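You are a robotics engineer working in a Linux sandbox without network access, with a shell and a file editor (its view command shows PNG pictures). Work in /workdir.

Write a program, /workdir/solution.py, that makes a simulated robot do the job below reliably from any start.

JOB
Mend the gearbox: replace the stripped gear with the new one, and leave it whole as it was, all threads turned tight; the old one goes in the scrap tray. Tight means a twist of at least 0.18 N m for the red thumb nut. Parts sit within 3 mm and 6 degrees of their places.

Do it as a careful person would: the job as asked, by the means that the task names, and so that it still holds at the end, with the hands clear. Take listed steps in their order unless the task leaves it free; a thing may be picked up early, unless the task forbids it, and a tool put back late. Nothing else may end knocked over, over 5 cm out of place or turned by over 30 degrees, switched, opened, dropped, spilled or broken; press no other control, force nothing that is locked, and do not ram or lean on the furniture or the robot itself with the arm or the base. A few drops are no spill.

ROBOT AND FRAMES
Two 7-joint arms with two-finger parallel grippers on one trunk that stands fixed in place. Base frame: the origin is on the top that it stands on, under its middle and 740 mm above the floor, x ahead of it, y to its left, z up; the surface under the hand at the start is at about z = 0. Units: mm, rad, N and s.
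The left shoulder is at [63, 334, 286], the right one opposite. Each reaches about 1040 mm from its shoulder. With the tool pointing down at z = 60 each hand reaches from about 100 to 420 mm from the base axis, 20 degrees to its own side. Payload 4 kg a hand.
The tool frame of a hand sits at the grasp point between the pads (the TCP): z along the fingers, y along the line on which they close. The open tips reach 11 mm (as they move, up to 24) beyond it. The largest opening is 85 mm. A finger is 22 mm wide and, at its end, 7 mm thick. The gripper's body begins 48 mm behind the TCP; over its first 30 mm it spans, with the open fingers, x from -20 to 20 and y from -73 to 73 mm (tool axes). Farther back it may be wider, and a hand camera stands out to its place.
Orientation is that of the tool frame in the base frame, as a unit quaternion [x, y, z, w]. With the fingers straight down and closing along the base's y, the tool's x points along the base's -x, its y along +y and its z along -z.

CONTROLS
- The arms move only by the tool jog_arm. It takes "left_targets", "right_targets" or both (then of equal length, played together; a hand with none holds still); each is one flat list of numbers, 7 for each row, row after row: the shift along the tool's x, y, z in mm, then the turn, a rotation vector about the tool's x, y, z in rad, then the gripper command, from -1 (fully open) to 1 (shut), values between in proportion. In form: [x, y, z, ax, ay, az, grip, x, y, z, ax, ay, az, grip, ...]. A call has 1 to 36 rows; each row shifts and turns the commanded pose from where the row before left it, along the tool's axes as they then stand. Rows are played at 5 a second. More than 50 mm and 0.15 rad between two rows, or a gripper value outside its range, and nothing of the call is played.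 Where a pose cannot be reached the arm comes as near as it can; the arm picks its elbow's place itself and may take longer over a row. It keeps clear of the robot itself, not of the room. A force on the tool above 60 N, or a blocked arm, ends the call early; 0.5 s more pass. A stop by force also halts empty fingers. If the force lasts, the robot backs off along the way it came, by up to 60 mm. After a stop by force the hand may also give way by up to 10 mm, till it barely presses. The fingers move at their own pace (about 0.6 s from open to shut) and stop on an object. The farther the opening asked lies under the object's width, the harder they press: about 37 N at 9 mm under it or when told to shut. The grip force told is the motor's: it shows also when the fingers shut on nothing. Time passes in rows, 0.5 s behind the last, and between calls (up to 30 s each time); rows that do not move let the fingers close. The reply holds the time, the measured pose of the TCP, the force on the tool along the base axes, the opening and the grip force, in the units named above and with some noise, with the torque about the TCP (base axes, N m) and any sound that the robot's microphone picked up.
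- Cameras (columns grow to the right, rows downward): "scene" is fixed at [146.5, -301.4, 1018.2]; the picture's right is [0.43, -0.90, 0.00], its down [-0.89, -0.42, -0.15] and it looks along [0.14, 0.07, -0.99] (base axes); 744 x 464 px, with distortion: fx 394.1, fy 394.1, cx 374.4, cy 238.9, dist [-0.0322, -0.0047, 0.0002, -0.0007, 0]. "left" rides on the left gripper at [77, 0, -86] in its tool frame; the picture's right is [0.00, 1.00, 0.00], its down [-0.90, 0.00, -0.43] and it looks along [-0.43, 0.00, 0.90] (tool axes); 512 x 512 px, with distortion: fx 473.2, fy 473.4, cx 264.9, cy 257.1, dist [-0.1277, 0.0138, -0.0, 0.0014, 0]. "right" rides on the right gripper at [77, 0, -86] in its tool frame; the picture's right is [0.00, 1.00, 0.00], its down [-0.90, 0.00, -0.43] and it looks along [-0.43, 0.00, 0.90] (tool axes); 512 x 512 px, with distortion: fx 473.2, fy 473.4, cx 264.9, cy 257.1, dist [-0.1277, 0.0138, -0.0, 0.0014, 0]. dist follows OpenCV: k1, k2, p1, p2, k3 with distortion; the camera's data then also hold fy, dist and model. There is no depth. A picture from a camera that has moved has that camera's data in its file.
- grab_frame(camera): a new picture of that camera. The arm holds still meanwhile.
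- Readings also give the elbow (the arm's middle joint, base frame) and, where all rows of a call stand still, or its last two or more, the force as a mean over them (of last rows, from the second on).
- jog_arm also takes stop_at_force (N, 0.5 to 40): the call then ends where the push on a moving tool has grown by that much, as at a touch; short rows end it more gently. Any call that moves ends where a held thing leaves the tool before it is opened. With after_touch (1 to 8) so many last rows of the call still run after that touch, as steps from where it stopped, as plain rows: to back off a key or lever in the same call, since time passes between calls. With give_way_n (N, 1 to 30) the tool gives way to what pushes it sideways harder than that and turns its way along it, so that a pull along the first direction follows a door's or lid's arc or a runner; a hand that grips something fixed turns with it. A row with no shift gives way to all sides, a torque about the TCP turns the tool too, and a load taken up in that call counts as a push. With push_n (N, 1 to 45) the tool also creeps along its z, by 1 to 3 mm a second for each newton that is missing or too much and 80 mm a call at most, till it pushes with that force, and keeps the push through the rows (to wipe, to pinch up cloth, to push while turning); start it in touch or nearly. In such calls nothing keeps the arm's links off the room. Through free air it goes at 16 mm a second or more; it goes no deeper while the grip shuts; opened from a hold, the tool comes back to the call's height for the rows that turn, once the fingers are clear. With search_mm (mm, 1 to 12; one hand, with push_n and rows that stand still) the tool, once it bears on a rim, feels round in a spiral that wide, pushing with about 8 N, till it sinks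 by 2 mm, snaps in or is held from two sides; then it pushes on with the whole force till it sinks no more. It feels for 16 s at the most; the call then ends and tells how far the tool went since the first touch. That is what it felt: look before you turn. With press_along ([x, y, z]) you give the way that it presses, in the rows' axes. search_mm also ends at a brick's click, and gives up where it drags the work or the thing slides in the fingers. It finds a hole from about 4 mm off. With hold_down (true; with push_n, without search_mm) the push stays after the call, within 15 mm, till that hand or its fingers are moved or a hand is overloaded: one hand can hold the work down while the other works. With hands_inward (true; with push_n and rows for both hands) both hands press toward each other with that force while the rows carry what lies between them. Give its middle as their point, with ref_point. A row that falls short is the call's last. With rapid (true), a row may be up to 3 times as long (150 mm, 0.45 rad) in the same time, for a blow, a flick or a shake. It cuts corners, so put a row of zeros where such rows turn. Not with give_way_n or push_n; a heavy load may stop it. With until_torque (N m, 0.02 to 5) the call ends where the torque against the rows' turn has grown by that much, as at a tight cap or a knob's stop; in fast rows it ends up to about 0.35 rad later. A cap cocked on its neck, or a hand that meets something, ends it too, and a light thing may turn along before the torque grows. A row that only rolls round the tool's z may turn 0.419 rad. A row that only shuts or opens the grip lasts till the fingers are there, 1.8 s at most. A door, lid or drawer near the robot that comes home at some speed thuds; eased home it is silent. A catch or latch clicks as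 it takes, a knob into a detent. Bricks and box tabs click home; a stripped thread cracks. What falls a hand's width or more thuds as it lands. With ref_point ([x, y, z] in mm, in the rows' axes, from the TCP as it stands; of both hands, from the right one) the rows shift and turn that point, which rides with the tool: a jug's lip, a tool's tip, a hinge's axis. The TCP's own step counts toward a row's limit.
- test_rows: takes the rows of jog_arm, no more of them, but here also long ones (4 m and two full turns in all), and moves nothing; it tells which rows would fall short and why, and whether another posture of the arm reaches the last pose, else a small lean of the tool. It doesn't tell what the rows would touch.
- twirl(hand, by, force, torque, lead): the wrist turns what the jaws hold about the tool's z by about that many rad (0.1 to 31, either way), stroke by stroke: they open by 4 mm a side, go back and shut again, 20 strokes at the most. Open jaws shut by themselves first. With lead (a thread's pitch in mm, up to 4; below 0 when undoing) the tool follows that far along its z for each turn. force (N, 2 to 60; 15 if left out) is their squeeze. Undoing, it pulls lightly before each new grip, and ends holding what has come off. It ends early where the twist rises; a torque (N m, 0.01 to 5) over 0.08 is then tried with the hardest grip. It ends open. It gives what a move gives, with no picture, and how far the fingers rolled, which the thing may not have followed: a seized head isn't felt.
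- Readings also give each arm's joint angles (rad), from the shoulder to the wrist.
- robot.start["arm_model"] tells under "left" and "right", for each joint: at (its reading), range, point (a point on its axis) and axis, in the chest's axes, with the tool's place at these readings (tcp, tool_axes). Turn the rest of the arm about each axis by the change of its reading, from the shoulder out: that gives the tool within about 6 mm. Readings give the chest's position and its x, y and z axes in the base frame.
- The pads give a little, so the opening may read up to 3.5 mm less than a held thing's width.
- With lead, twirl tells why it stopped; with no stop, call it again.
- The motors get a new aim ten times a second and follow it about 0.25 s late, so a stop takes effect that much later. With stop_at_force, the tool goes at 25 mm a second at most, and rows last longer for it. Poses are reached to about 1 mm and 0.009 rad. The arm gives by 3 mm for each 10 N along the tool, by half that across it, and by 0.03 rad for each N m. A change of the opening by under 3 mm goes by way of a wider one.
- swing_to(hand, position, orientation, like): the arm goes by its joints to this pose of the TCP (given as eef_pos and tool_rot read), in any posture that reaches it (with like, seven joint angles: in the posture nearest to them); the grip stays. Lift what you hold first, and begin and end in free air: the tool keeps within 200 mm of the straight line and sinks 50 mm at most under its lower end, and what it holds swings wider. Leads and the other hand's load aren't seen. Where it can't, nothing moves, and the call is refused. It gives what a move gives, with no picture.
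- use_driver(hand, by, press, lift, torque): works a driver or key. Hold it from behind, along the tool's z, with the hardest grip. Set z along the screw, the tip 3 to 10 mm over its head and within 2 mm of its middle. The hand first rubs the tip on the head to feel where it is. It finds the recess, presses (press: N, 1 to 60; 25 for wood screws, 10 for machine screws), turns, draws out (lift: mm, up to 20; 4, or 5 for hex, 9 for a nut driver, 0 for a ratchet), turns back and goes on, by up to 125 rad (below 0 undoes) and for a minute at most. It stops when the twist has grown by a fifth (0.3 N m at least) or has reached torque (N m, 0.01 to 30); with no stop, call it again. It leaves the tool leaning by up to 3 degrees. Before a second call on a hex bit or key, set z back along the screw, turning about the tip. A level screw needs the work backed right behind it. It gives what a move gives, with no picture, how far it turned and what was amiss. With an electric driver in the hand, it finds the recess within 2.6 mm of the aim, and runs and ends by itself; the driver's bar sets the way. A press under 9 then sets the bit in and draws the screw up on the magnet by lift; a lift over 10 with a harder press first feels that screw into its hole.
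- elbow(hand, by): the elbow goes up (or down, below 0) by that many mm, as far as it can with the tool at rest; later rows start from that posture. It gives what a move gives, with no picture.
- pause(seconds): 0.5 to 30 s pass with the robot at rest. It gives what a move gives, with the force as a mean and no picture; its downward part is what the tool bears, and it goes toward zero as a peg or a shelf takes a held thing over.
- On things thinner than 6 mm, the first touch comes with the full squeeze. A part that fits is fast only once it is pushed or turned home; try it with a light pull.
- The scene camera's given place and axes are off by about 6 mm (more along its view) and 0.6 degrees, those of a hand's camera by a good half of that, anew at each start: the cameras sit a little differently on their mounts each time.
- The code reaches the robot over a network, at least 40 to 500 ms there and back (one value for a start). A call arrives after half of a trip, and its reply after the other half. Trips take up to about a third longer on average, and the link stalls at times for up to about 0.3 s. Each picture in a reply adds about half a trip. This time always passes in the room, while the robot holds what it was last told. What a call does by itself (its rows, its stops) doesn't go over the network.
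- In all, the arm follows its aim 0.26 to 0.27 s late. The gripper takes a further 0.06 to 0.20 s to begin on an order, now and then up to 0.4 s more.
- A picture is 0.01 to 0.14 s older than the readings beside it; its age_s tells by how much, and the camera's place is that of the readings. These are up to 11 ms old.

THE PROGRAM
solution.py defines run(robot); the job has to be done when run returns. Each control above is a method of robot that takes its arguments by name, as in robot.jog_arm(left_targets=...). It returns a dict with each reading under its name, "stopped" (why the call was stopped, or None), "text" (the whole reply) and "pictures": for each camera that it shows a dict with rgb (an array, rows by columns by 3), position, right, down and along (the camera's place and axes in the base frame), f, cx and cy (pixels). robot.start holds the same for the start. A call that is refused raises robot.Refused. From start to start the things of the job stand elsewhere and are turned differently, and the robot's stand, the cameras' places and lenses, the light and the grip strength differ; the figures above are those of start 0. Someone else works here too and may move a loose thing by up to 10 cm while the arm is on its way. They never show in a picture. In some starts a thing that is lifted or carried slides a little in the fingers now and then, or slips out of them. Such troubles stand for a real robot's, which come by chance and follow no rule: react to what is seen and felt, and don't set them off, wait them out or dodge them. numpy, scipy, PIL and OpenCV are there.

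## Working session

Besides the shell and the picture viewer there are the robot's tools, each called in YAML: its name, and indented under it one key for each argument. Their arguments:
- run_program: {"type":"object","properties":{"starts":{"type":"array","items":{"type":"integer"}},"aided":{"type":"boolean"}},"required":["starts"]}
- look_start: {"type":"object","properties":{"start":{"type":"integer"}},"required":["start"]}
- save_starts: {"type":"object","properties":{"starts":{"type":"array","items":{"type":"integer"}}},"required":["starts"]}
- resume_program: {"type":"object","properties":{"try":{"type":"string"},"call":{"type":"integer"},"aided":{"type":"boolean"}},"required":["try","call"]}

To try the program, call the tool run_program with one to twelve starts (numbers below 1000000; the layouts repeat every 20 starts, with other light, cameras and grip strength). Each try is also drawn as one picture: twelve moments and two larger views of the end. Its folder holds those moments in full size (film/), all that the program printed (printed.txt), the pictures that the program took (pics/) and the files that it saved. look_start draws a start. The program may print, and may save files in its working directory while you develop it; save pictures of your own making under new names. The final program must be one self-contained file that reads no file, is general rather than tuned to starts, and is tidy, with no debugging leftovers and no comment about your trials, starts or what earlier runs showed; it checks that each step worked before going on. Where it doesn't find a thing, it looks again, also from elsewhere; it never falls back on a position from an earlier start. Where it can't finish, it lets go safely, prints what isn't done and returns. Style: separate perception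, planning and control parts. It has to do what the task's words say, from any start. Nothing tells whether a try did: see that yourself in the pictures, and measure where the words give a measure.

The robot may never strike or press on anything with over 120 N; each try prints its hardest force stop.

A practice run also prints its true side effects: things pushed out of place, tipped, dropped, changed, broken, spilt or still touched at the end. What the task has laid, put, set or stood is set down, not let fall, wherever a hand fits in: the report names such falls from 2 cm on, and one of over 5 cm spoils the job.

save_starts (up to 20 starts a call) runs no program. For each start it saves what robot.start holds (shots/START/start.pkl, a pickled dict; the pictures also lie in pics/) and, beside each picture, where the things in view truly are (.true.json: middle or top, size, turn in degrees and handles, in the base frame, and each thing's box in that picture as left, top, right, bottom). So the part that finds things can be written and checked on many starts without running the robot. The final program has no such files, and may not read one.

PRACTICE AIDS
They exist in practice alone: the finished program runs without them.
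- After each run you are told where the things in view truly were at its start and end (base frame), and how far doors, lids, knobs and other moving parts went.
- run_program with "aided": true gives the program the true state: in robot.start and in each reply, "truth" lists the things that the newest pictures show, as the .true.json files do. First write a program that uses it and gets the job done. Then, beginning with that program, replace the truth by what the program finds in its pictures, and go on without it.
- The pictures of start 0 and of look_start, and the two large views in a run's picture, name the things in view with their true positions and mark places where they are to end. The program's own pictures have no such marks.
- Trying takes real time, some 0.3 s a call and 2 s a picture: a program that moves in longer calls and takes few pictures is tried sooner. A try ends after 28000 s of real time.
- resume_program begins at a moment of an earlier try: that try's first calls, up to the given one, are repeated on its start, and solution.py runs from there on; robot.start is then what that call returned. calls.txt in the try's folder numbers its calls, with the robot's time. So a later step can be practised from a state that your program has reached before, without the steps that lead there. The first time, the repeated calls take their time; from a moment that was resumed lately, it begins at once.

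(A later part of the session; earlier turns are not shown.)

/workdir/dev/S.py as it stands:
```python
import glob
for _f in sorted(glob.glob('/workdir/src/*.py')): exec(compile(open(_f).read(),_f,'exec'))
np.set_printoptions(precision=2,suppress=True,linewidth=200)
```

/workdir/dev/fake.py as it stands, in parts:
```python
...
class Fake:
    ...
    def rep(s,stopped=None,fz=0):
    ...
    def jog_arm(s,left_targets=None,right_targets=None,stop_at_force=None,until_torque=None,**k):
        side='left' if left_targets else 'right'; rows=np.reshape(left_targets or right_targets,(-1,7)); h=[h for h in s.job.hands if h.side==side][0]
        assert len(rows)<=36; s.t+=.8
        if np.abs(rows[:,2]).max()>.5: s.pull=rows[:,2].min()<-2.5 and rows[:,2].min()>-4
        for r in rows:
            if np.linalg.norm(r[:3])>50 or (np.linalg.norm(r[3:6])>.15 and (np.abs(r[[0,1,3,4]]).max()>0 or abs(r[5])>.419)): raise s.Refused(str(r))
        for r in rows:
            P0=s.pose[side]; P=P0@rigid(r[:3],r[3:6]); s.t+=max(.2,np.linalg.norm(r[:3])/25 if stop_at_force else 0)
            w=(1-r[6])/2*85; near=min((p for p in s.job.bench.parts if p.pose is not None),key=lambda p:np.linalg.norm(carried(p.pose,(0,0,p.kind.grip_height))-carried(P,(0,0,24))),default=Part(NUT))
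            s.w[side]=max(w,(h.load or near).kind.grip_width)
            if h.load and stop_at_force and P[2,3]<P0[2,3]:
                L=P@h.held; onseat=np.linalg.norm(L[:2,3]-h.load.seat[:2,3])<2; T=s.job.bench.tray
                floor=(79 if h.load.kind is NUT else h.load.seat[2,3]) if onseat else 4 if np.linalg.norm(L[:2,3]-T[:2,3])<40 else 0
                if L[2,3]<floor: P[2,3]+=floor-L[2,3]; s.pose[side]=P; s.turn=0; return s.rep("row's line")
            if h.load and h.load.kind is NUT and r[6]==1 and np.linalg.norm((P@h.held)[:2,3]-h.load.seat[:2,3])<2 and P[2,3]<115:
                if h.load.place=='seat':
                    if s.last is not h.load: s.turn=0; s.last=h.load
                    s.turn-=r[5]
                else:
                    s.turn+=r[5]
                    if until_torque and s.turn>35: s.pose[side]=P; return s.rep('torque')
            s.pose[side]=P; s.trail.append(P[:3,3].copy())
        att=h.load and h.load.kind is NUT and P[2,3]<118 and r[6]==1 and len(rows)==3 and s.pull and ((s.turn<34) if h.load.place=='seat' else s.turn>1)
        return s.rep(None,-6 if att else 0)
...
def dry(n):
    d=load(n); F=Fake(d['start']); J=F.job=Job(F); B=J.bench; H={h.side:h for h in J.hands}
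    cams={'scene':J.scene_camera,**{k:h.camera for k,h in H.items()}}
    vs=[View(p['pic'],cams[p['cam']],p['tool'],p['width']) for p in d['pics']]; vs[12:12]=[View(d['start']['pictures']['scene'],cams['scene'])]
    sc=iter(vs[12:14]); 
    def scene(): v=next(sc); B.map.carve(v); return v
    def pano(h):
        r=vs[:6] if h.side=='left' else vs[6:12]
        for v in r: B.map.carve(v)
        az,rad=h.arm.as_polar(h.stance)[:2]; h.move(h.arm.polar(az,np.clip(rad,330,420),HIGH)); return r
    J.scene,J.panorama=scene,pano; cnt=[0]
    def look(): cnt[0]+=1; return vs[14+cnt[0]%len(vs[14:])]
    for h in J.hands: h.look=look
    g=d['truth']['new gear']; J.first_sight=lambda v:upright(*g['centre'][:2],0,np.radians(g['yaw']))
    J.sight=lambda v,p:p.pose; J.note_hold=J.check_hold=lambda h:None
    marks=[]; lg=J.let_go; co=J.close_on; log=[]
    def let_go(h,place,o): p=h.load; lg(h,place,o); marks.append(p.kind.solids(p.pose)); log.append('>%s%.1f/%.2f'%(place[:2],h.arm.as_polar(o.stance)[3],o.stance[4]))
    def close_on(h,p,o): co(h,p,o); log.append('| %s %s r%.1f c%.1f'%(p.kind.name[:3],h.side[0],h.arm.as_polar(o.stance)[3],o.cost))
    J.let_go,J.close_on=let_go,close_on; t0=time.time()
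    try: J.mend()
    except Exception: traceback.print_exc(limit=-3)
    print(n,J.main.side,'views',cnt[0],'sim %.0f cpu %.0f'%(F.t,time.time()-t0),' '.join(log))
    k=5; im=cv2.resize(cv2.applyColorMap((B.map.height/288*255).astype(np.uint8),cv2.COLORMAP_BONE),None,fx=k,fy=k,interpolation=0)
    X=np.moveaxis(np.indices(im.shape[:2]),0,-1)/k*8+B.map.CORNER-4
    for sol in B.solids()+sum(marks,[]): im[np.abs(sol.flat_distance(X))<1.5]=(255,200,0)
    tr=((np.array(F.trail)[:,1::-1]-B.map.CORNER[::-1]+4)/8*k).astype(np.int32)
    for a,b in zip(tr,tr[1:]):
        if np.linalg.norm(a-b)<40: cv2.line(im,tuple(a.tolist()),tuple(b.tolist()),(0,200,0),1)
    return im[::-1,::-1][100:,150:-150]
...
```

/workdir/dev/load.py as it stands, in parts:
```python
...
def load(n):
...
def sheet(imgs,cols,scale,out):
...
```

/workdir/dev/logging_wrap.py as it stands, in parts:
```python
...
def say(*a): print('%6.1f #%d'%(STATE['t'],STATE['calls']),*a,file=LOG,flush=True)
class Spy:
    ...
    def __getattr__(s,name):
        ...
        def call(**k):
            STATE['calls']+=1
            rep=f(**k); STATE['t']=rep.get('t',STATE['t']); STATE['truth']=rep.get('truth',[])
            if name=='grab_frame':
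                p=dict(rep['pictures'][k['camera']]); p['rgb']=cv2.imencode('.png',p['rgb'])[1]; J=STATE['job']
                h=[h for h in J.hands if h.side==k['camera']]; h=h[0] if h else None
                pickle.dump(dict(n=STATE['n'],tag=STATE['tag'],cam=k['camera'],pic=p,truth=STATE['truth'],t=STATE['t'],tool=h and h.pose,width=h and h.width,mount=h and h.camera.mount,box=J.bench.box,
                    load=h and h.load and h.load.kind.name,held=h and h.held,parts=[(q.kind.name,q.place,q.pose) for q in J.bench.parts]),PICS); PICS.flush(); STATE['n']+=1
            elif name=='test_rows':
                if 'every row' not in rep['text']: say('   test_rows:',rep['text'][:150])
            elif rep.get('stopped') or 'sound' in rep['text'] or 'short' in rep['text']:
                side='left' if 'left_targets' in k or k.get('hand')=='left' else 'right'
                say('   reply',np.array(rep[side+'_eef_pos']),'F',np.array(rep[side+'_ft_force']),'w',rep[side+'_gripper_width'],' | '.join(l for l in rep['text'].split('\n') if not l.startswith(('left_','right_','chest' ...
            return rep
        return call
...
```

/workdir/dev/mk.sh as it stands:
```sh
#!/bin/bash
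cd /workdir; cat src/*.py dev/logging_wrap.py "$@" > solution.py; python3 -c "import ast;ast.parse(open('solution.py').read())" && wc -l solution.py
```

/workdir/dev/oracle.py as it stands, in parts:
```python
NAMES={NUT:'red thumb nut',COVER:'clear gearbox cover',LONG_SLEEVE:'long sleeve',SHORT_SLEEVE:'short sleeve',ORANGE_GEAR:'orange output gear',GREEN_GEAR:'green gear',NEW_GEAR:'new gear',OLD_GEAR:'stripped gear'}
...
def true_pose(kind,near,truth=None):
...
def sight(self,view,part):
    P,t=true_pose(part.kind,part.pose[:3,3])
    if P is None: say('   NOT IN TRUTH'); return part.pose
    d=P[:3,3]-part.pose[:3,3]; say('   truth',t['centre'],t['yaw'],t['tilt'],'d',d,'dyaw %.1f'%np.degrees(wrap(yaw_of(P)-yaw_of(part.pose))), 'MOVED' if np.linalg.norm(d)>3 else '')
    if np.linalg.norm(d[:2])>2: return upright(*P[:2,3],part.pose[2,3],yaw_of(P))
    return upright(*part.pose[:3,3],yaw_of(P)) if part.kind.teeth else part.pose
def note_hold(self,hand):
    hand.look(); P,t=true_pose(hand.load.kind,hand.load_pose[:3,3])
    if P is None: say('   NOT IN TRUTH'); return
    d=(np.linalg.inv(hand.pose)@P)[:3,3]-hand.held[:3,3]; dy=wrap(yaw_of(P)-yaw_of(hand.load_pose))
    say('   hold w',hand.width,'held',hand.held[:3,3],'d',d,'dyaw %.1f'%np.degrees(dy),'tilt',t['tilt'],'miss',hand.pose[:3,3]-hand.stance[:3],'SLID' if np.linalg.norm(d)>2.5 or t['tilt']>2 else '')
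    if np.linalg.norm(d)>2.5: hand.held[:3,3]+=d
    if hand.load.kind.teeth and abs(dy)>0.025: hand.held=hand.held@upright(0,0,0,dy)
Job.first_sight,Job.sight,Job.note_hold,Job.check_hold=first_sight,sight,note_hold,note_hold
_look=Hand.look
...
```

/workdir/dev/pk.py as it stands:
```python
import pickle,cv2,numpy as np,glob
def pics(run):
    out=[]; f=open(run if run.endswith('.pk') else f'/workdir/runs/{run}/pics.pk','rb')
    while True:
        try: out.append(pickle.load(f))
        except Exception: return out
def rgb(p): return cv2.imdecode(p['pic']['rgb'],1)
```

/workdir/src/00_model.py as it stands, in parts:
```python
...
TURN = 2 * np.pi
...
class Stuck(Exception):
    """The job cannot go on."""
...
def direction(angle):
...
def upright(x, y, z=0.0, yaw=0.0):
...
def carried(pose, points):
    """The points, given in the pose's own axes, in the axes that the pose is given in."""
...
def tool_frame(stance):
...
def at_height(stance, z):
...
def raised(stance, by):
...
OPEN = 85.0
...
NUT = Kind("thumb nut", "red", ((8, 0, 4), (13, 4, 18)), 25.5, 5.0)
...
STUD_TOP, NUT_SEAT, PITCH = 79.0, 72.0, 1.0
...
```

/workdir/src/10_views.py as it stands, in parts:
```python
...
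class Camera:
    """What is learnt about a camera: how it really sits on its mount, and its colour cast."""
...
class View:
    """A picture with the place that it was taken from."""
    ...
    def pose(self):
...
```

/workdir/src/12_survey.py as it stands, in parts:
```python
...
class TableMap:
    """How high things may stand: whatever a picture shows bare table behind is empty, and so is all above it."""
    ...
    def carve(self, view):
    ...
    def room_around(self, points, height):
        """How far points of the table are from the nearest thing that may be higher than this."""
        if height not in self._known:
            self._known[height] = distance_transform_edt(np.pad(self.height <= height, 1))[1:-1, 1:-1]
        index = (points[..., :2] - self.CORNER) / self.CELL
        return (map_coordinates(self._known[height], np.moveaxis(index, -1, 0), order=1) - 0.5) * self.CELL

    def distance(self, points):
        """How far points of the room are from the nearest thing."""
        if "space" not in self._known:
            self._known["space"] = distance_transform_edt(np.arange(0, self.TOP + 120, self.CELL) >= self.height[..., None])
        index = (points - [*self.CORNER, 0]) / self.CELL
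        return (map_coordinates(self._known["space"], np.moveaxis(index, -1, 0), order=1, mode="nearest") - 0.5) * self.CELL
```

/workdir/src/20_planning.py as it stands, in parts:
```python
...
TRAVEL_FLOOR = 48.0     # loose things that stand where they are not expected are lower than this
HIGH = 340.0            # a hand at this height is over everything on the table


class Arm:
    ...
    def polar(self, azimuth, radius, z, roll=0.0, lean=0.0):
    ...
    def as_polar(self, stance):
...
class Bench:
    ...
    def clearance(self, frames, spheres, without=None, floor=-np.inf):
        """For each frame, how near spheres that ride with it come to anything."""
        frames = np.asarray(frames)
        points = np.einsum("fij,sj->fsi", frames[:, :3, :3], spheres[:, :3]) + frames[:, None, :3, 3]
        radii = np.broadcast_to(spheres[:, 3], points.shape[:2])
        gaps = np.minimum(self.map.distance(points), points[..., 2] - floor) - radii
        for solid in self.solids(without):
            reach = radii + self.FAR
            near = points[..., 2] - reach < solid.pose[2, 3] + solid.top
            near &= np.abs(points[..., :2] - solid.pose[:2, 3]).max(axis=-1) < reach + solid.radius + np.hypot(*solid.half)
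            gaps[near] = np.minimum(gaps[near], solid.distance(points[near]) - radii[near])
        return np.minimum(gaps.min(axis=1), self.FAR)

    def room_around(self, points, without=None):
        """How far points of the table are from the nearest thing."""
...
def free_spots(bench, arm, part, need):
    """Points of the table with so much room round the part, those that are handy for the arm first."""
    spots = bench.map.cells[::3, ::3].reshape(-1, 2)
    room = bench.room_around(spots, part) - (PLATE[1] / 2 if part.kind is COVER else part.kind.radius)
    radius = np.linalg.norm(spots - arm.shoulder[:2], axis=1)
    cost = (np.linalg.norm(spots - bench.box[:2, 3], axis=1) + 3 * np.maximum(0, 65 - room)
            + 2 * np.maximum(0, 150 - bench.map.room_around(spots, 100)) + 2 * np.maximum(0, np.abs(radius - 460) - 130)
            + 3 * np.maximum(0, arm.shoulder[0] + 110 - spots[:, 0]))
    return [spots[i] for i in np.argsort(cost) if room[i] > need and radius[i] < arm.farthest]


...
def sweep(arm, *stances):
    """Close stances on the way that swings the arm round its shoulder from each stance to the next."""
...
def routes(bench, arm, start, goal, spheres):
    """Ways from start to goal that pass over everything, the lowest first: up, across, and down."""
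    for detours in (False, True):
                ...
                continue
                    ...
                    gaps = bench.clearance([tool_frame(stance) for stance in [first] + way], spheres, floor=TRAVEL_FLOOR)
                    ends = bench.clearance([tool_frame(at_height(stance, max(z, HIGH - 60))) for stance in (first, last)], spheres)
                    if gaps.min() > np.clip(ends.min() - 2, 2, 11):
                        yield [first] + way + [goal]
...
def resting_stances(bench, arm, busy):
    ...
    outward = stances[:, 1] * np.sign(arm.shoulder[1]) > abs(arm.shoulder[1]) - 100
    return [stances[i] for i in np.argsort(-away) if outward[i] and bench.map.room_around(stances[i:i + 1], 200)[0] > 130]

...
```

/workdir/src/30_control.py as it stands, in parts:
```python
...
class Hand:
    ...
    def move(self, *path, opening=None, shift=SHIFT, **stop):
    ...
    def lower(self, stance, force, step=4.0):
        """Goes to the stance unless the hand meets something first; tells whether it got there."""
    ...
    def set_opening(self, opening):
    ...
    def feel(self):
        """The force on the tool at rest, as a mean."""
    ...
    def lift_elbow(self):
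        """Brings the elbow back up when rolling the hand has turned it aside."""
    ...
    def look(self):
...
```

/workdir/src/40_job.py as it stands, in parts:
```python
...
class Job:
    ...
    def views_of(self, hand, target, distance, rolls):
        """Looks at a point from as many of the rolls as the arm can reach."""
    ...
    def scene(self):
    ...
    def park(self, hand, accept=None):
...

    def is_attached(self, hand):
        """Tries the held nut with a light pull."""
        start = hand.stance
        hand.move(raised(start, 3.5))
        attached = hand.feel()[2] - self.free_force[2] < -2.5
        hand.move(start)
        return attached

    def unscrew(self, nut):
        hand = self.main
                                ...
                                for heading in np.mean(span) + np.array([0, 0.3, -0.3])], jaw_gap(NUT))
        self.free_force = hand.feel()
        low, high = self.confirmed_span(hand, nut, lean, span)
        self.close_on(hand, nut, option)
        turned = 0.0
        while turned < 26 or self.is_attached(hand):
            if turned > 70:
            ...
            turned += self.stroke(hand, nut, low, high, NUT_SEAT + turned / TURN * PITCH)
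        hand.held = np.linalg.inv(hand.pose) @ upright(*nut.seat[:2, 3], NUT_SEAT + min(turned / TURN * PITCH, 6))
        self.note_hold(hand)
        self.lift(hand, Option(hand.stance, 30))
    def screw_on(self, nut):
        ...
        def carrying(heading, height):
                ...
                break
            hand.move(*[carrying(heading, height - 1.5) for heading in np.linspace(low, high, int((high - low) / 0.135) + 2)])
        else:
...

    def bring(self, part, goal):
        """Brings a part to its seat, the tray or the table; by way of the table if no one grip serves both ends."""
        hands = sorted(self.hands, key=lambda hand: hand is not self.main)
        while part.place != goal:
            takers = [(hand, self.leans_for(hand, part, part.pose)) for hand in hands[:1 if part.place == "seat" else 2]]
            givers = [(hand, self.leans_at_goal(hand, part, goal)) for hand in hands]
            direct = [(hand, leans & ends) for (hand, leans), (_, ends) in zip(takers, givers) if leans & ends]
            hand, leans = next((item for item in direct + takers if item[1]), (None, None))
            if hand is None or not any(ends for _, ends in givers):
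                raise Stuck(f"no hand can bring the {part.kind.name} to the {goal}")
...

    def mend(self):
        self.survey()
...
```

View /workdir/dev/a.png

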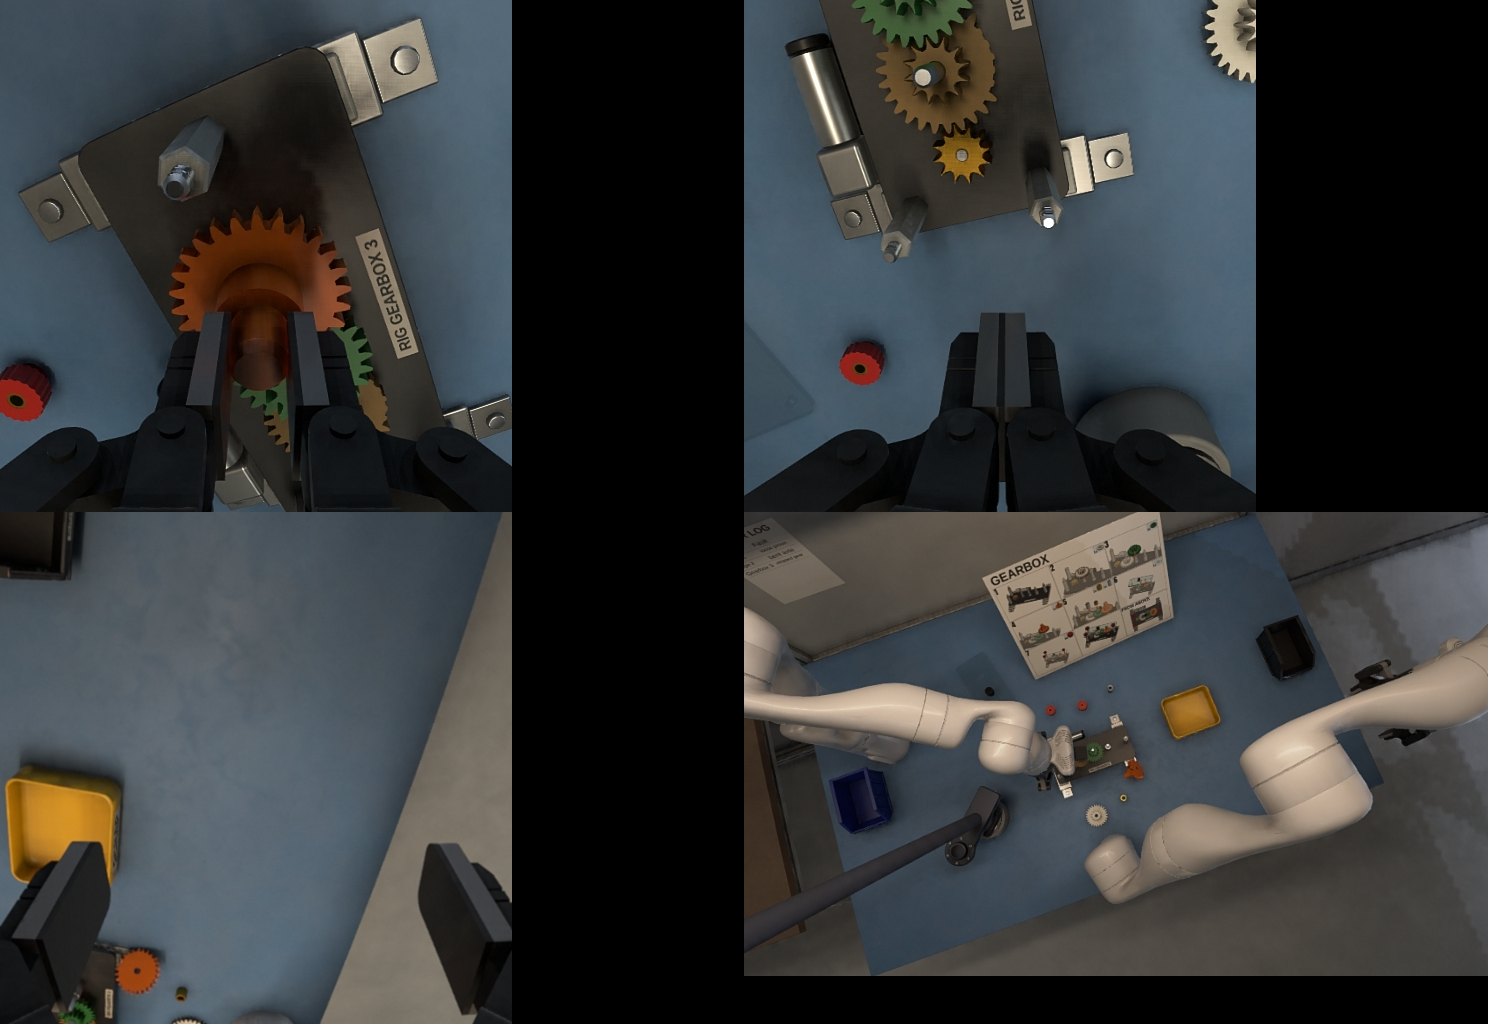

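```bash
cd /workdir; cat > dev/room_exp.py <<'E'

def run(robot):
    job=STATE['job']=Job(Spy(robot))
    for h in job.hands:
        az,r,z,roll,_=h.arm.as_polar(h.stance); sg=np.sign(h.arm.shoulder[1])
        try:
            h.move(h.arm.polar(az,350,400,0)); h.lift_elbow()
            h.move(h.arm.polar(az,420,520,0,0.9),h.arm.polar(az,440,640,0,1.75))
            for a in (-0.6,0,0.7,1.4):
                h.move(*sweep(h.arm,h.stance,h.arm.polar(a*sg,440,640,0,1.75))); h.look()
        except Exception as e: say(traceback.format_exc())
E
dev/mk.sh dev/room_exp.py
```

```text
1422 solution.py
```

run_program:
  starts: [7,0,17]

```text
start 7: the program ran to its end; ended at 34 s after 20 calls; force stops 0; side effects: none; picture: runs/014_start7/film.png
truly, at the start (base frame, mm): new gear middle [70.0, 178.0, 10.0], turned -120.0 degrees; green gear middle [215.0, 42.0, 42.0], turned -90.0 degrees; orange output gear middle [215.0, 4.0, 64.0], turned -90.0 degrees; long sleeve middle [215.0, 79.0, 54.0], turned -90.0 degrees; short sleeve middle [215.0, 42.0, 59.0], turned -90.0 degrees; clear gearbox cover middle [215.0, 48.0, 82.0], turned -90.0 degrees; red thumb nut middle [183.0, 140.0, 81.0], turned -90.0 degrees; red thumb nut middle [247.0, 140.0, 81.0], turned -90.0 degrees; red thumb nut middle [215.0, -44.0, 81.0], turned -90.0 degrees; stripped gear middle [217.0, 79.0, 31.0], turned -90.0 degrees; scrap tray top [230.0, -230.0, 4.0], turned -90.0 degrees; leaflet middle [475.0, 82.0, 133.0], turned -70.0 degrees; scrap tray middle [230.0, -230.0, 18.0], turned -90.0 degrees
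truly, at the end (base frame, mm): new gear middle [70.0, 178.0, 10.0], turned -120.0 degrees; green gear middle [215.0, 42.0, 42.0], turned -90.0 degrees; orange output gear middle [215.0, 4.0, 64.0], turned -90.0 degrees; long sleeve middle [215.0, 79.0, 54.0], turned -90.0 degrees; short sleeve middle [215.0, 42.0, 59.0], turned -90.0 degrees; clear gearbox cover middle [215.0, 48.0, 82.0], turned -90.0 degrees; red thumb nut middle [183.0, 140.0, 81.0], turned -90.0 degrees; red thumb nut middle [247.0, 140.0, 81.0], turned -90.0 degrees; red thumb nut middle [215.0, -44.0, 81.0], turned -90.0 degrees; stripped gear middle [217.0, 79.0, 31.0], turned -90.0 degrees; scrap tray top [230.0, -230.0, 4.0], turned -90.0 degrees

start 0: the program ran to its end; ended at 39 s after 20 calls; force stops 3, the hardest at 80 N; side effects: none; picture: runs/014_start0/film.png
truly, at the start (base frame, mm): new gear middle [122.0, -245.0, 10.0], turned -51.0 degrees; green gear middle [264.0, -172.0, 42.0], turned -45.0 degrees; orange output gear middle [291.0, -199.0, 64.0], turned -45.0 degrees; long sleeve middle [238.0, -146.0, 54.0], turned -45.0 degrees; clear gearbox cover middle [260.0, -168.0, 82.0], turned -45.0 degrees; red thumb nut middle [172.0, -125.0, 81.0], turned -45.0 degrees; red thumb nut middle [217.0, -80.0, 81.0], turned -45.0 degrees; red thumb nut middle [325.0, -233.0, 81.0], turned -45.0 degrees; stripped gear middle [239.0, -144.0, 31.0], turned -45.0 degrees; scrap tray top [467.0, -353.0, 4.0], turned -45.0 degrees; leaflet middle [603.0, 1.0, 133.0], turned -40.0 degrees; scrap tray middle [467.0, -353.0, 18.0], turned -45.0 degrees; small stock bin middle [732.0, -520.0, 35.0], turned -45.0 degrees
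truly, at the end (base frame, mm): new gear middle [122.0, -245.0, 10.0], turned -51.0 degrees; green gear middle [264.0, -172.0, 42.0], turned -45.0 degrees; orange output gear middle [291.0, -199.0, 64.0], turned -45.0 degrees; long sleeve middle [238.0, -146.0, 54.0], turned -45.0 degrees; clear gearbox cover middle [260.0, -168.0, 82.0], turned -45.0 degrees; red thumb nut middle [172.0, -125.0, 81.0], turned -45.0 degrees; red thumb nut middle [217.0, -80.0, 81.0], turned -45.0 degrees; red thumb nut middle [325.0, -233.0, 81.0], turned -45.0 degrees; stripped gear middle [239.0, -144.0, 31.0], turned -45.0 degrees; scrap tray top [467.0, -353.0, 4.0], turned -45.0 degrees

start 17: the program ran to its end; ended at 38 s after 20 calls; force stops 0; side effects: none; picture: runs/014_start17/film.png
truly, at the start (base frame, mm): new gear middle [176.0, 239.0, 10.0], turned -150.0 degrees; green gear middle [215.0, 42.0, 42.0], turned -90.0 degrees; orange output gear middle [215.0, 4.0, 64.0], turned -90.0 degrees; long sleeve middle [215.0, 79.0, 54.0], turned -90.0 degrees; short sleeve middle [215.0, 42.0, 59.0], turned -90.0 degrees; clear gearbox cover middle [215.0, 48.0, 82.0], turned -90.0 degrees; red thumb nut middle [183.0, 140.0, 81.0], turned -90.0 degrees; red thumb nut middle [247.0, 140.0, 81.0], turned -90.0 degrees; red thumb nut middle [215.0, -44.0, 81.0], turned -90.0 degrees; stripped gear middle [217.0, 79.0, 31.0], turned -90.0 degrees; scrap tray top [230.0, -230.0, 4.0], turned -90.0 degrees; leaflet middle [533.0, 70.0, 133.0], turned -71.0 degrees; scrap tray middle [230.0, -230.0, 18.0], turned -90.0 degrees
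truly, at the end (base frame, mm): new gear middle [176.0, 239.0, 10.0], turned -150.0 degrees; green gear middle [215.0, 42.0, 42.0], turned -90.0 degrees; orange output gear middle [215.0, 4.0, 64.0], turned -90.0 degrees; long sleeve middle [215.0, 79.0, 54.0], turned -90.0 degrees; short sleeve middle [215.0, 42.0, 59.0], turned -90.0 degrees; clear gearbox cover middle [215.0, 48.0, 82.0], turned -90.0 degrees; red thumb nut middle [183.0, 140.0, 81.0], turned -90.0 degrees; red thumb nut middle [247.0, 140.0, 81.0], turned -90.0 degrees; red thumb nut middle [215.0, -44.0, 81.0], turned -90.0 degrees; stripped gear middle [217.0, 79.0, 31.0], turned -90.0 degrees; scrap tray top [230.0, -230.0, 4.0], turned -90.0 degrees
```

```bash
cd /workdir/dev; python3 - <<'E'
from pk import *; from load import sheet
I=[]
for n in (7,0,17):
    P=pics(f'014_start{n}'); I+=[rgb(p) for p in P[3::-1]+P[4:]]
sheet(I,8,0.45,'a.png')
E
cut -c1-300 ../runs/014_start*/log.txt | sed 's/[a-z]* joints allow[^|]*|//'
```

```text
  12.1 #5    reply [481.6 201.6 630.1] F [-1.8 -0.4  1. ] w 85.6  stops so far: 1, the hardest at 66 N | stopped in row 6 (left hand): the force on the tool passed its limit at 66 N (the readings are from after the stop); the comm
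  14.3 #7    reply [485.6 217.3 626.1] F [-1.6 -4.8 -1. ] w 85.6  stops so far: 2, the hardest at 67 N | stopped in row 4 (left hand): the force on the tool passed its limit at 67 N (the readings are from after the stop); the comm
  16.4 #9    reply [488.2 237.5 627.9] F [-1.4 -3.9  1. ] w 86.1  stops so far: 3, the hardest at 80 N | stopped in row 4 (left hand): the force on the tool passed its limit at 80 N (the readings are from after the stop); the comm
```

View /workdir/dev/a.png

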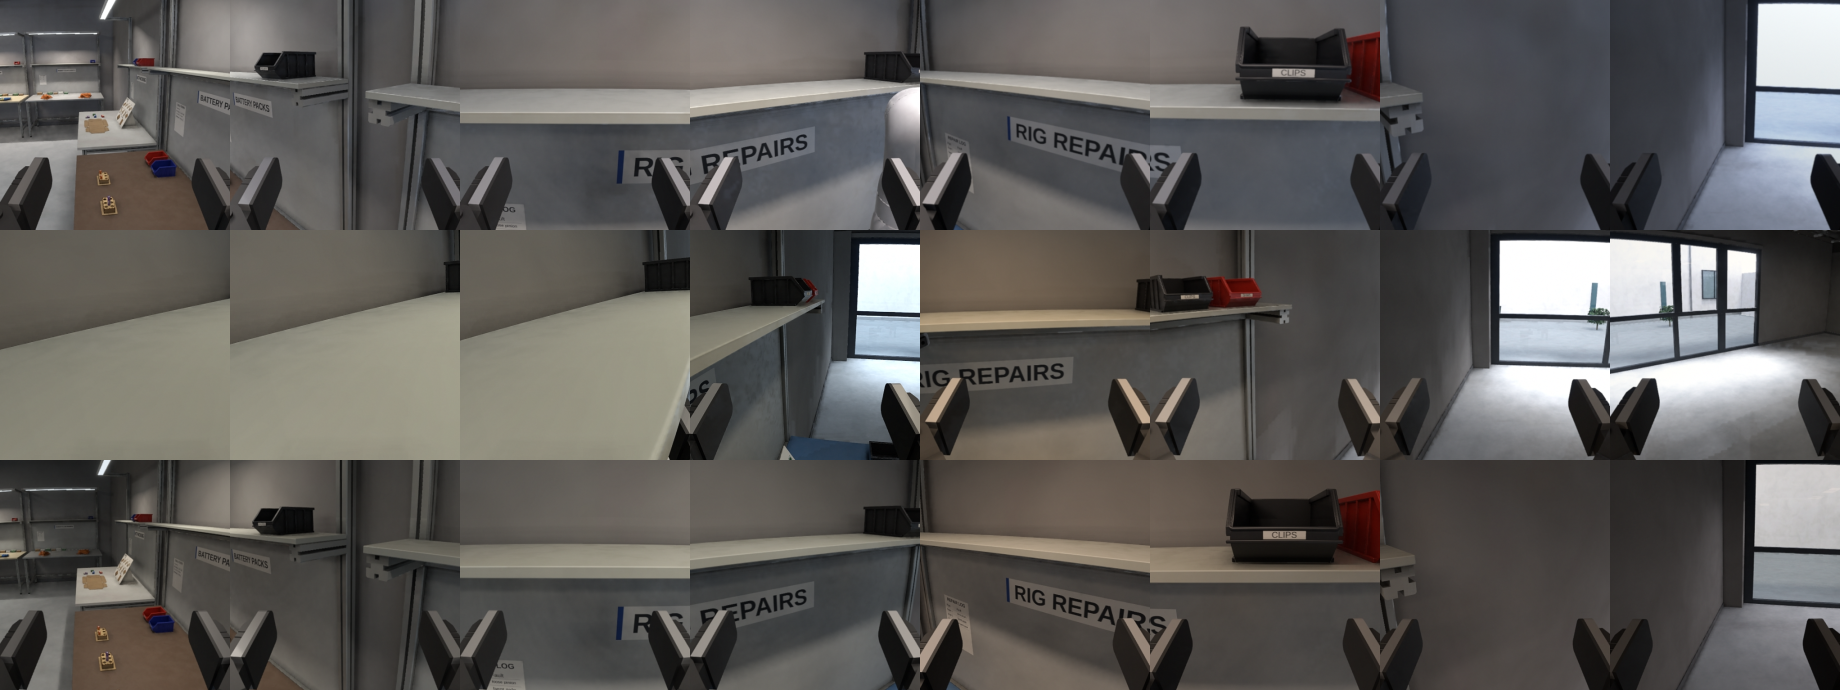

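```bash
cd /workdir; python3 - <<'E'
p='src/12_survey.py'; s=open(p).read()
s=s.replace('''    def distance(self, points):
        """How far points of the room are from the nearest thing."""''','''    def to_wall(self, points):
        """How far points are from the table's edges ahead of the robot, where a wall may stand."""
        if "wall" not in self._known:
            bare = cv2.morphologyEx((self.height == 0).astype(np.uint8), cv2.MORPH_OPEN, np.ones((7, 7), np.uint8))
            _, labels, stats, _ = cv2.connectedComponentsWithStats(bare, connectivity=4)
            table = self.cells[labels == 1 + np.argmax(stats[1:, cv2.CC_STAT_AREA])]
            ways = direction(np.radians(np.arange(-70, 71, 2.5))).T
            self._known["wall"] = ((table @ ways).max(axis=0) - self.cells @ ways).min(axis=-1)
        return self._sample("wall", (points[..., :2] - self.CORNER) / self.CELL)

    def _sample(self, name, index):
        return map_coordinates(self._known[name], np.moveaxis(index, -1, 0), order=1, mode="nearest")

    def distance(self, points):
        """How far points of the room are from the nearest thing."""''')
s=s.replace('''(map_coordinates(self._known["space"], np.moveaxis(index, -1, 0), order=1, mode="nearest") - 0.5)''','''(self._sample("space", index) - 0.5)''')
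s=s.replace('''(map_coordinates(self._known[height], np.moveaxis(index, -1, 0), order=1) - 0.5)''','''(self._sample(height, index) - 0.5)''')
open(p,'w').write(s)
E
cd dev; cat > t5.py <<'E'
from S import *; from load import *
ims=[]
for n in ALL:
    d=load(n); M=TableMap(); cams={k:Camera() for k in ('scene','left','right')}
    vs=[View(p['pic'],cams[p['cam']],p['tool'],p['width']) for p in d['pics'][:13]]+[View(d['start']['pictures']['scene'],cams['scene'])]
    for v in vs: M.carve(v)
    w=M.to_wall(M.cells); c=d['truth']['clear gearbox cover']['centre']
    print(n,'box to wall',M.to_wall(np.array([c])).round(), 'leaflet',M.to_wall(np.array([d['truth']['leaflet']['centre']])).round())
    im=cv2.applyColorMap((M.height/288*255).astype(np.uint8),cv2.COLORMAP_BONE); im[np.abs(w)<4]=(255,0,0); im[np.abs(w-215)<4]=(0,255,0)
    ims.append(im[::-1,::-1])
sheet(ims,3,2,'a.png')
E
python3 t5.py
```

```text
0 box to wall [500.] leaflet [125.]
1 box to wall [513.] leaflet [144.]
4 box to wall [513.] leaflet [229.]
5 box to wall [505.] leaflet [116.]
6 box to wall [520.] leaflet [216.]
7 box to wall [521.] leaflet [261.]
8 box to wall [513.] leaflet [187.]
9 box to wall [513.] leaflet [264.]
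10 box to wall [515.] leaflet [273.]
11 box to wall [518.] leaflet [266.]
13 box to wall [513.] leaflet [236.]
16 box to wall [489.] leaflet [195.]
```

View /workdir/dev/a.png

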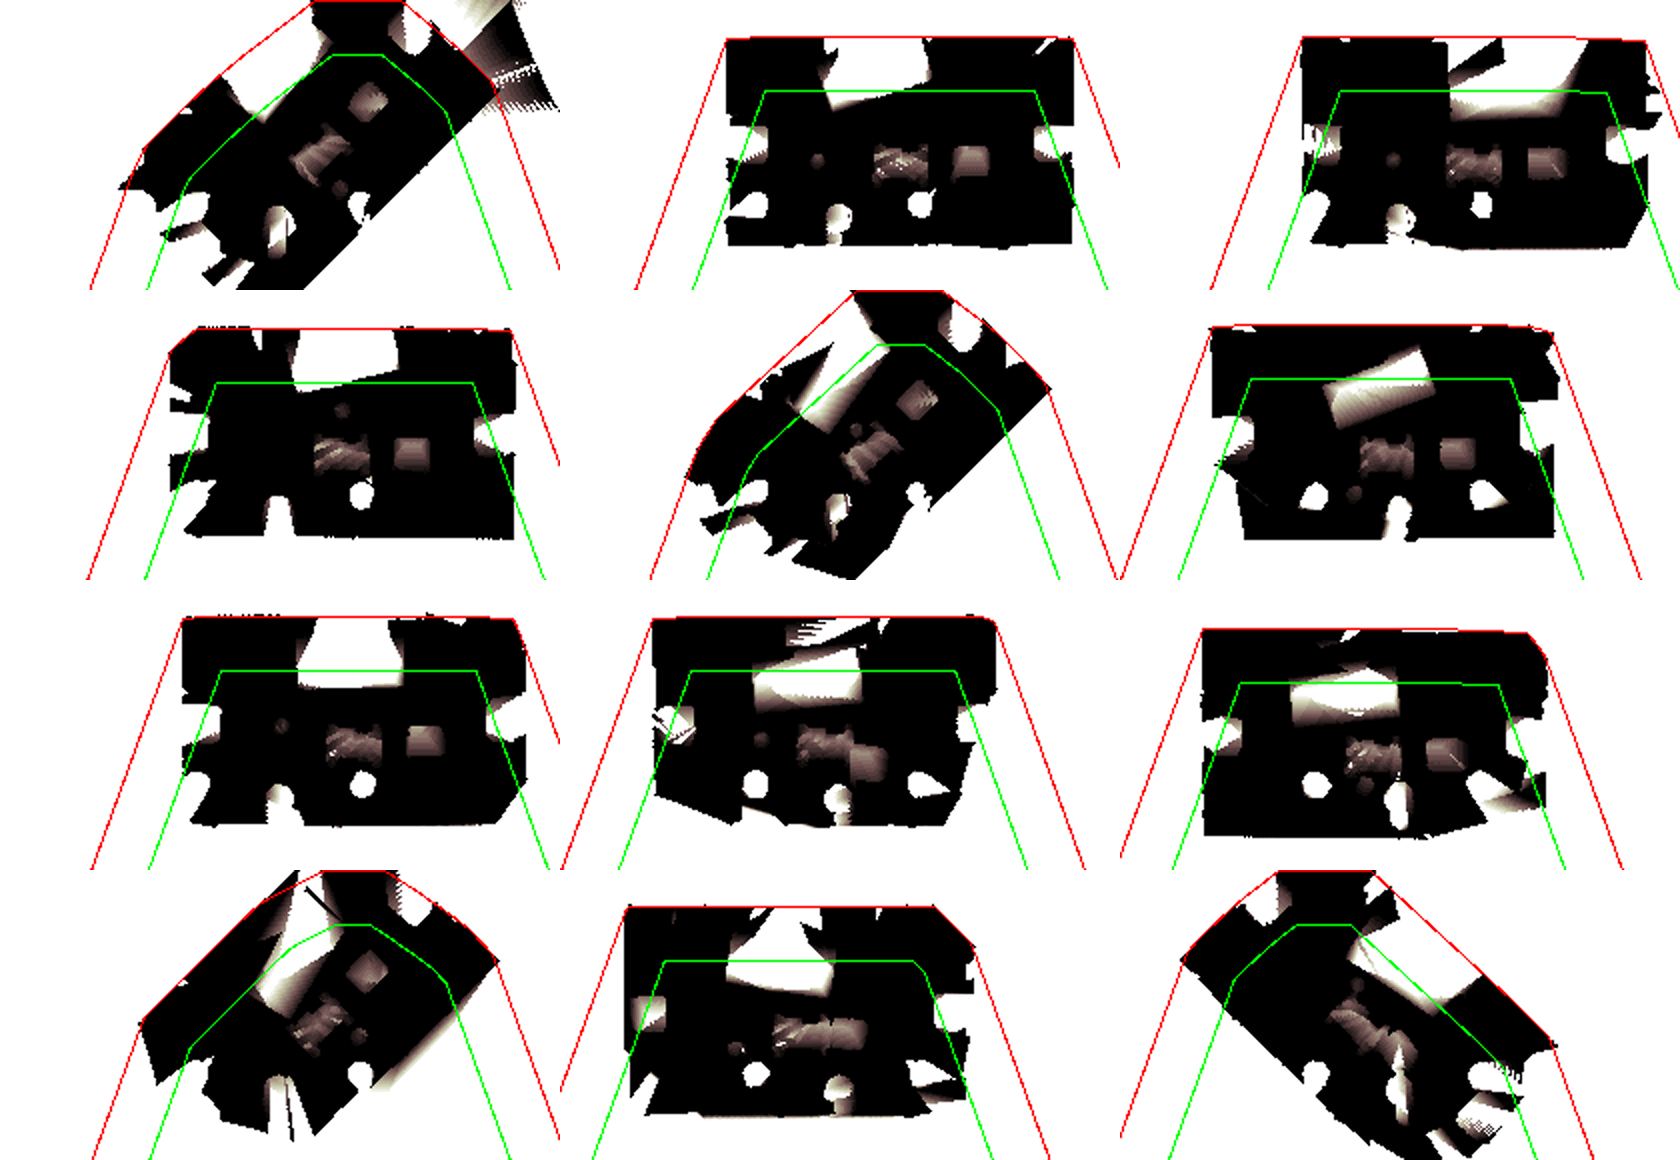

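```bash
cd /workdir; python3 - <<'E'
p='src/12_survey.py'; s=open(p).read()
s=s.replace("np.arange(-70, 71, 2.5)","np.arange(-60, 61, 2.5)"); open(p,'w').write(s)
p='src/20_planning.py'; s=open(p).read()
s=s.replace('''HIGH = 340.0            # a hand at this height is over everything on the table
''','''HIGH = 340.0            # a hand at this height is over everything on the table
SHELF = (185.0, 540.0)  # how far the shelf reaches out from the wall, and the height that stays under it
''')
s=s.replace('''        gaps = np.minimum(self.map.distance(points), points[..., 2] - floor) - radii
''','''        wall = self.map.to_wall(points)
        shelf = np.hypot(np.maximum(wall - SHELF[0], 0), np.maximum(SHELF[1] - points[..., 2], 0))
        gaps = np.min([self.map.distance(points), points[..., 2] - floor, wall, shelf], axis=0) - radii
''')
s=s.replace('''            + 3 * np.maximum(0, arm.shoulder[0] + 110 - spots[:, 0]))''','''            + 3 * np.maximum(0, arm.shoulder[0] + 110 - spots[:, 0])
            + 2 * np.maximum(0, SHELF[0] + 60 - bench.map.to_wall(spots)))''')
s=s.replace('''                    ends = bench.clearance([tool_frame(at_height(stance, max(z, HIGH - 60))) for stance in (first, last)], spheres)
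                    if gaps.min() > np.clip(ends.min() - 2, 2, 11):''','''                    ends = [bench.clearance([tool_frame(raised(stance, by)) for by in (0, 60, 120)], spheres).max()
                            for stance in (first, last)]
                    if gaps.min() > np.clip(min(ends) - 2, 2, 11):''')
s=s.replace('''    return [stances[i] for i in np.argsort(-away) if outward[i] and bench.map.room_around(stances[i:i + 1], 200)[0] > 130]''','''    roomy = (bench.map.room_around(stances, 200) > 130) & (bench.map.to_wall(stances) > SHELF[0] + 70)
    return [stances[i] for i in np.argsort(-away) if outward[i] and roomy[i]]''')
open(p,'w').write(s)
p='src/40_job.py'; s=open(p).read()
old=s[s.index('    def is_attached'):s.index('    def unscrew')]
s=s.replace(old,'''    def is_attached(self, hand):
        """Tries the held nut with a light pull."""
        start = hand.stance
        attached = not hand.lower(raised(start, 7), 4, step=1.0)
        if attached:
            hand.move(start)
        return attached

''')
s=s.replace("        self.free_force = hand.feel()\n","")
s=s.replace("""        hand.held = np.linalg.inv(hand.pose) @ upright(*nut.seat[:2, 3], NUT_SEAT + min(turned / TURN * PITCH, 6))
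""","""        hand.held = np.linalg.inv(hand.pose) @ upright(*nut.seat[:2, 3], NUT_SEAT + min(turned / TURN * PITCH, 6) + 7)
""")
s=s.replace("while turned < 26 or","while turned < 31 or")
s=s.replace("""            hand.move(*[carrying(heading, height - 1.5) for heading in np.linspace(low""","""            hand.move(*[carrying(heading, height - 1.5) for heading in np.linspace(low""")
s=s.replace("    def bring(self, part, goal):","    def attempt(self, part, goal):")
s=s.replace("    def mend(self):","""    def bring(self, part, goal):
        for _ in range(6):
            try:
                return self.attempt(part, goal)
            except Retry as trouble:
                self.recover(trouble)
        raise Stuck(f"the {part.kind.name} could not be brought to the {goal}")

    def mend(self):""")
open(p,'w').write(s)
p='dev/oracle.py'; s=open(p).read()
s=s.replace("Job.first_sight,","""def recover(self,trouble):
    hand=self.active; say('RECOVER',trouble); part=hand.load
    if part is None: return
    if hand.holding:
        if part.place!='hand': part.place='hand'
        self.park(hand); return
    hand.load=None; last=hand.pose[:3,3]*[1,1,0]; part.place='table'; part.pose=None; hand.set_opening(OPEN); hand.look(); self.scene()
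    others=[p.pose[:3,3] for p in self.bench.parts if p.kind is part.kind and p is not part]; found=None
    for v in self.views_of(hand,last,330,(-2,0,2)):
        for t in STATE['truth']:
            if t['name']==NAMES[part.kind] and all(np.linalg.norm(np.array(t['centre'])[:2]-o[:2])>12 for o in others): found=t
    say('DROPPED',part.kind.name,'from',hand.pose[:3,3],last,found,'in box',found and carried(np.linalg.inv(self.bench.box),found['centre']))
    if found is None: raise Stuck('lost')
    list(self.views_of(hand,np.array(found['centre']),170,(-2,-0.7,0.7,2)))
    if found['tilt']>5 and not (found['tilt']>175 and 'sleeve' in found['name']) or found['centre'][2]>part.kind.height/2+2: raise Stuck('tipped')
    part.pose=true_pose(part.kind,np.zeros(3),[found])[0]
Job.recover=recover
Job.first_sight,""",1)
s=s.replace("'MOVED' if np.linalg.norm(d)>3","'MOVED' if np.linalg.norm(d)>4").replace("'SLID' if np.linalg.norm(d)>2.5","'SLID' if np.linalg.norm(d)>3").replace("if np.linalg.norm(d)>2.5: hand.held","if np.linalg.norm(d)>3: hand.held")
s=s.replace("    if P is None: say('   NOT IN TRUTH'); return part.pose\n","""    if P is None or np.linalg.norm(P[:3,3]-part.pose[:3,3])>110:
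        say('   NOT IN TRUTH')
        if part.place!='table': return part.pose
        for v in self.views_of(self.active,part.pose[:3,3],330,(0,-2,2)):
            P,t=true_pose(part.kind,part.pose[:3,3])
            if P is not None: break
""")
open(p,'w').write(s)
p='dev/logging_wrap.py'; s=open(p).read()
s=s.replace("""' | '.join(l for l in rep['text'].split('\\n') if not l.startswith(('left_','right_','chest','t:')))[:230])""","""' | '.join(l for l in rep['text'].split('\\n') if not l.startswith(('left_','right_','chest','t:','left joints','right joints'))).split('; the commanded')[0].replace('the force on the tool changed by as much as was asked','touch')[:230])""")
s=s.replace("or 'short' in rep['text']:","or 'short' in rep['text'] or 'leant' in rep['text']:")
open(p,'w').write(s)
E
cd dev; sed -i 's/att=h.load.*$/att=False/' fake.py; python3 - <<'E'
s=open('fake.py').read()
s=s.replace("            s.pose[side]=P; s.trail","""            if h.load and h.load.kind is NUT and stop_at_force and P[2,3]>P0[2,3] and P[2,3]<118 and ((s.turn<34) if h.load.place=='seat' else s.turn>1): return s.rep("row's line")
            s.pose[side]=P; s.trail""")
s=s.replace("J.sight=","J.recover=lambda t:print('RETRY',t); J.sight=")
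open('fake.py','w').write(s)
E
(python3 fake.py a.png 7 0 16 > f1.txt 2>&1 &  python3 fake.py b.png 4 11 13 > f2.txt 2>&1; wait); cut -c1-150 f1.txt f2.txt; ./mk.sh dev/oracle.py
```

```text
Traceback (most recent call last):
  File "/workdir/dev/fake.py", line 63, in dry
    try: J.mend()
         ~~~~~~^^
  File "/workdir/src/40_job.py", line 385, in mend
    self.bring(part, "table")
    ~~~~~~~~~~^^^^^^^^^^^^^^^
  File "/workdir/src/40_job.py", line 380, in bring
    raise Stuck(f"the {part.kind.name} could not be brought to the {goal}")
S.Stuck: the thumb nut could not be brought to the table
Traceback (most recent call last):
  File "/workdir/dev/fake.py", line 63, in dry
    try: J.mend()
         ~~~~~~^^
  File "/workdir/src/40_job.py", line 385, in mend
    self.bring(part, "table")
    ~~~~~~~~~~^^^^^^^^^^^^^^^
  File "/workdir/src/40_job.py", line 380, in bring
    raise Stuck(f"the {part.kind.name} could not be brought to the {goal}")
S.Stuck: the thumb nut could not be brought to the table
Traceback (most recent call last):
  File "/workdir/dev/fake.py", line 63, in dry
    try: J.mend()
         ~~~~~~^^
  File "/workdir/src/40_job.py", line 385, in mend
    self.bring(part, "table")
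    ~~~~~~~~~~^^^^^^^^^^^^^^^
  File "/workdir/src/40_job.py", line 380, in bring
    raise Stuck(f"the {part.kind.name} could not be brought to the {goal}")
S.Stuck: the thumb nut could not be brought to the table
RETRY the thumb nut did not come up: row's line
RETRY the fingers did not get hold of the thumb nut
RETRY the fingers did not get hold of the thumb nut
RETRY the fingers did not get hold of the thumb nut
RETRY the fingers did not get hold of the thumb nut
RETRY the fingers did not get hold of the thumb nut
7 right views 22 sim 179 cpu 16 | thu r r0.0 c0.0
RETRY the thumb nut did not come up: row's line
RETRY the fingers did not get hold of the thumb nut
RETRY the fingers did not get hold of the thumb nut
RETRY the fingers did not get hold of the thumb nut
RETRY the fingers did not get hold of the thumb nut
RETRY the fingers did not get hold of the thumb nut
0 left views 22 sim 176 cpu 12 | thu l r0.0 c0.0
RETRY the thumb nut did not come up: row's line
RETRY the fingers did not get hold of the thumb nut
RETRY the fingers did not get hold of the thumb nut
RETRY the fingers did not get hold of the thumb nut
RETRY the fingers did not get hold of the thumb nut
RETRY the fingers did not get hold of the thumb nut
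16 right views 22 sim 175 cpu 13 | thu r r0.0 c0.0
Traceback (most recent call last):
  File "/workdir/dev/fake.py", line 63, in dry
    try: J.mend()
         ~~~~~~^^
  File "/workdir/src/40_job.py", line 385, in mend
    self.bring(part, "table")
    ~~~~~~~~~~^^^^^^^^^^^^^^^
  File "/workdir/src/40_job.py", line 380, in bring
    raise Stuck(f"the {part.kind.name} could not be brought to the {goal}")
S.Stuck: the thumb nut could not be brought to the table
Traceback (most recent call last):
  File "/workdir/dev/fake.py", line 63, in dry
    try: J.mend()
         ~~~~~~^^
  File "/workdir/src/40_job.py", line 385, in mend
    self.bring(part, "table")
    ~~~~~~~~~~^^^^^^^^^^^^^^^
  File "/workdir/src/40_job.py", line 380, in bring
    raise Stuck(f"the {part.kind.name} could not be brought to the {goal}")
S.Stuck: the thumb nut could not be brought to the table
Traceback (most recent call last):
  File "/workdir/dev/fake.py", line 63, in dry
    try: J.mend()
         ~~~~~~^^
  File "/workdir/src/40_job.py", line 385, in mend
    self.bring(part, "table")
    ~~~~~~~~~~^^^^^^^^^^^^^^^
  File "/workdir/src/40_job.py", line 380, in bring
    raise Stuck(f"the {part.kind.name} could not be brought to the {goal}")
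S.Stuck: the thumb nut could not be brought to the table
RETRY the thumb nut did not come up: row's line
RETRY the fingers did not get hold of the thumb nut
RETRY the fingers did not get hold of the thumb nut
RETRY the fingers did not get hold of the thumb nut
RETRY the fingers did not get hold of the thumb nut
RETRY the fingers did not get hold of the thumb nut
4 left views 19 sim 171 cpu 14 | thu l r0.0 c0.0
RETRY the thumb nut did not come up: row's line
RETRY the fingers did not get hold of the thumb nut
RETRY the fingers did not get hold of the thumb nut
RETRY the fingers did not get hold of the thumb nut
RETRY the fingers did not get hold of the thumb nut
RETRY the fingers did not get hold of the thumb nut
11 left views 22 sim 177 cpu 13 | thu l r-0.0 c0.0
RETRY the thumb nut did not come up: row's line
RETRY the fingers did not get hold of the thumb nut
RETRY the fingers did not get hold of the thumb nut
RETRY the fingers did not get hold of the thumb nut
RETRY the fingers did not get hold of the thumb nut
RETRY the fingers did not get hold of the thumb nut
13 right views 22 sim 185 cpu 12 | thu r r-0.7 c0.0
1501 solution.py
```

```bash
cd /workdir/dev; sed -i "s/if h.load.place=='seat' else s.turn>1): return/if h.load.place=='seat' else s.turn>1 and s.last is not h.load): return/; s/P\[2,3\]+=floor-L\[2,3\]; s.pose\[side\]=P; s.turn=0;/P[2,3]+=floor-L[2,3]; s.pose[side]=P; s.turn=0; s.last=None;/; s/traceback.print_exc(limit=-3)/print(traceback.format_exc()[-300:])/" fake.py
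(python3 fake.py a.png 7 0 16 > f1.txt 2>&1 &  python3 fake.py b.png 4 11 13 > f2.txt 2>&1; wait); cut -c1-110 f1.txt f2.txt | head -20
```

```text
7 right views 50 sim 865 cpu 19 | thu r r0.0 c0.0 >ta0.1/0.00 | thu r r0.0 c0.0 >ta-0.5/0.00 | thu r r0.0 c0.0
0 left views 50 sim 827 cpu 17 | thu l r0.0 c0.0 >ta0.4/0.00 | thu l r0.0 c0.0 >ta-0.2/0.00 | thu l r0.0 c0.0 
16 right views 50 sim 866 cpu 34 | thu r r0.0 c0.0 >ta-1.7/0.00 | thu r r0.0 c0.0 >ta0.7/0.00 | thu r r0.0 c0.
4 left views 49 sim 1051 cpu 18 | thu l r0.0 c0.0 >ta0.5/0.00 | thu l r0.0 c0.0 >ta-0.1/0.00 | thu l r0.0 c0.0
11 left views 50 sim 847 cpu 36 | thu l r-0.0 c0.0 >ta-0.5/0.00 | thu l r0.0 c0.0 >ta1.4/0.00 | thu l r-0.0 c0
13 right views 50 sim 888 cpu 15 | thu r r-0.7 c0.0 >ta-0.1/0.00 | thu r r0.0 c0.0 >ta-0.2/0.00 | thu r r0.0 c
```

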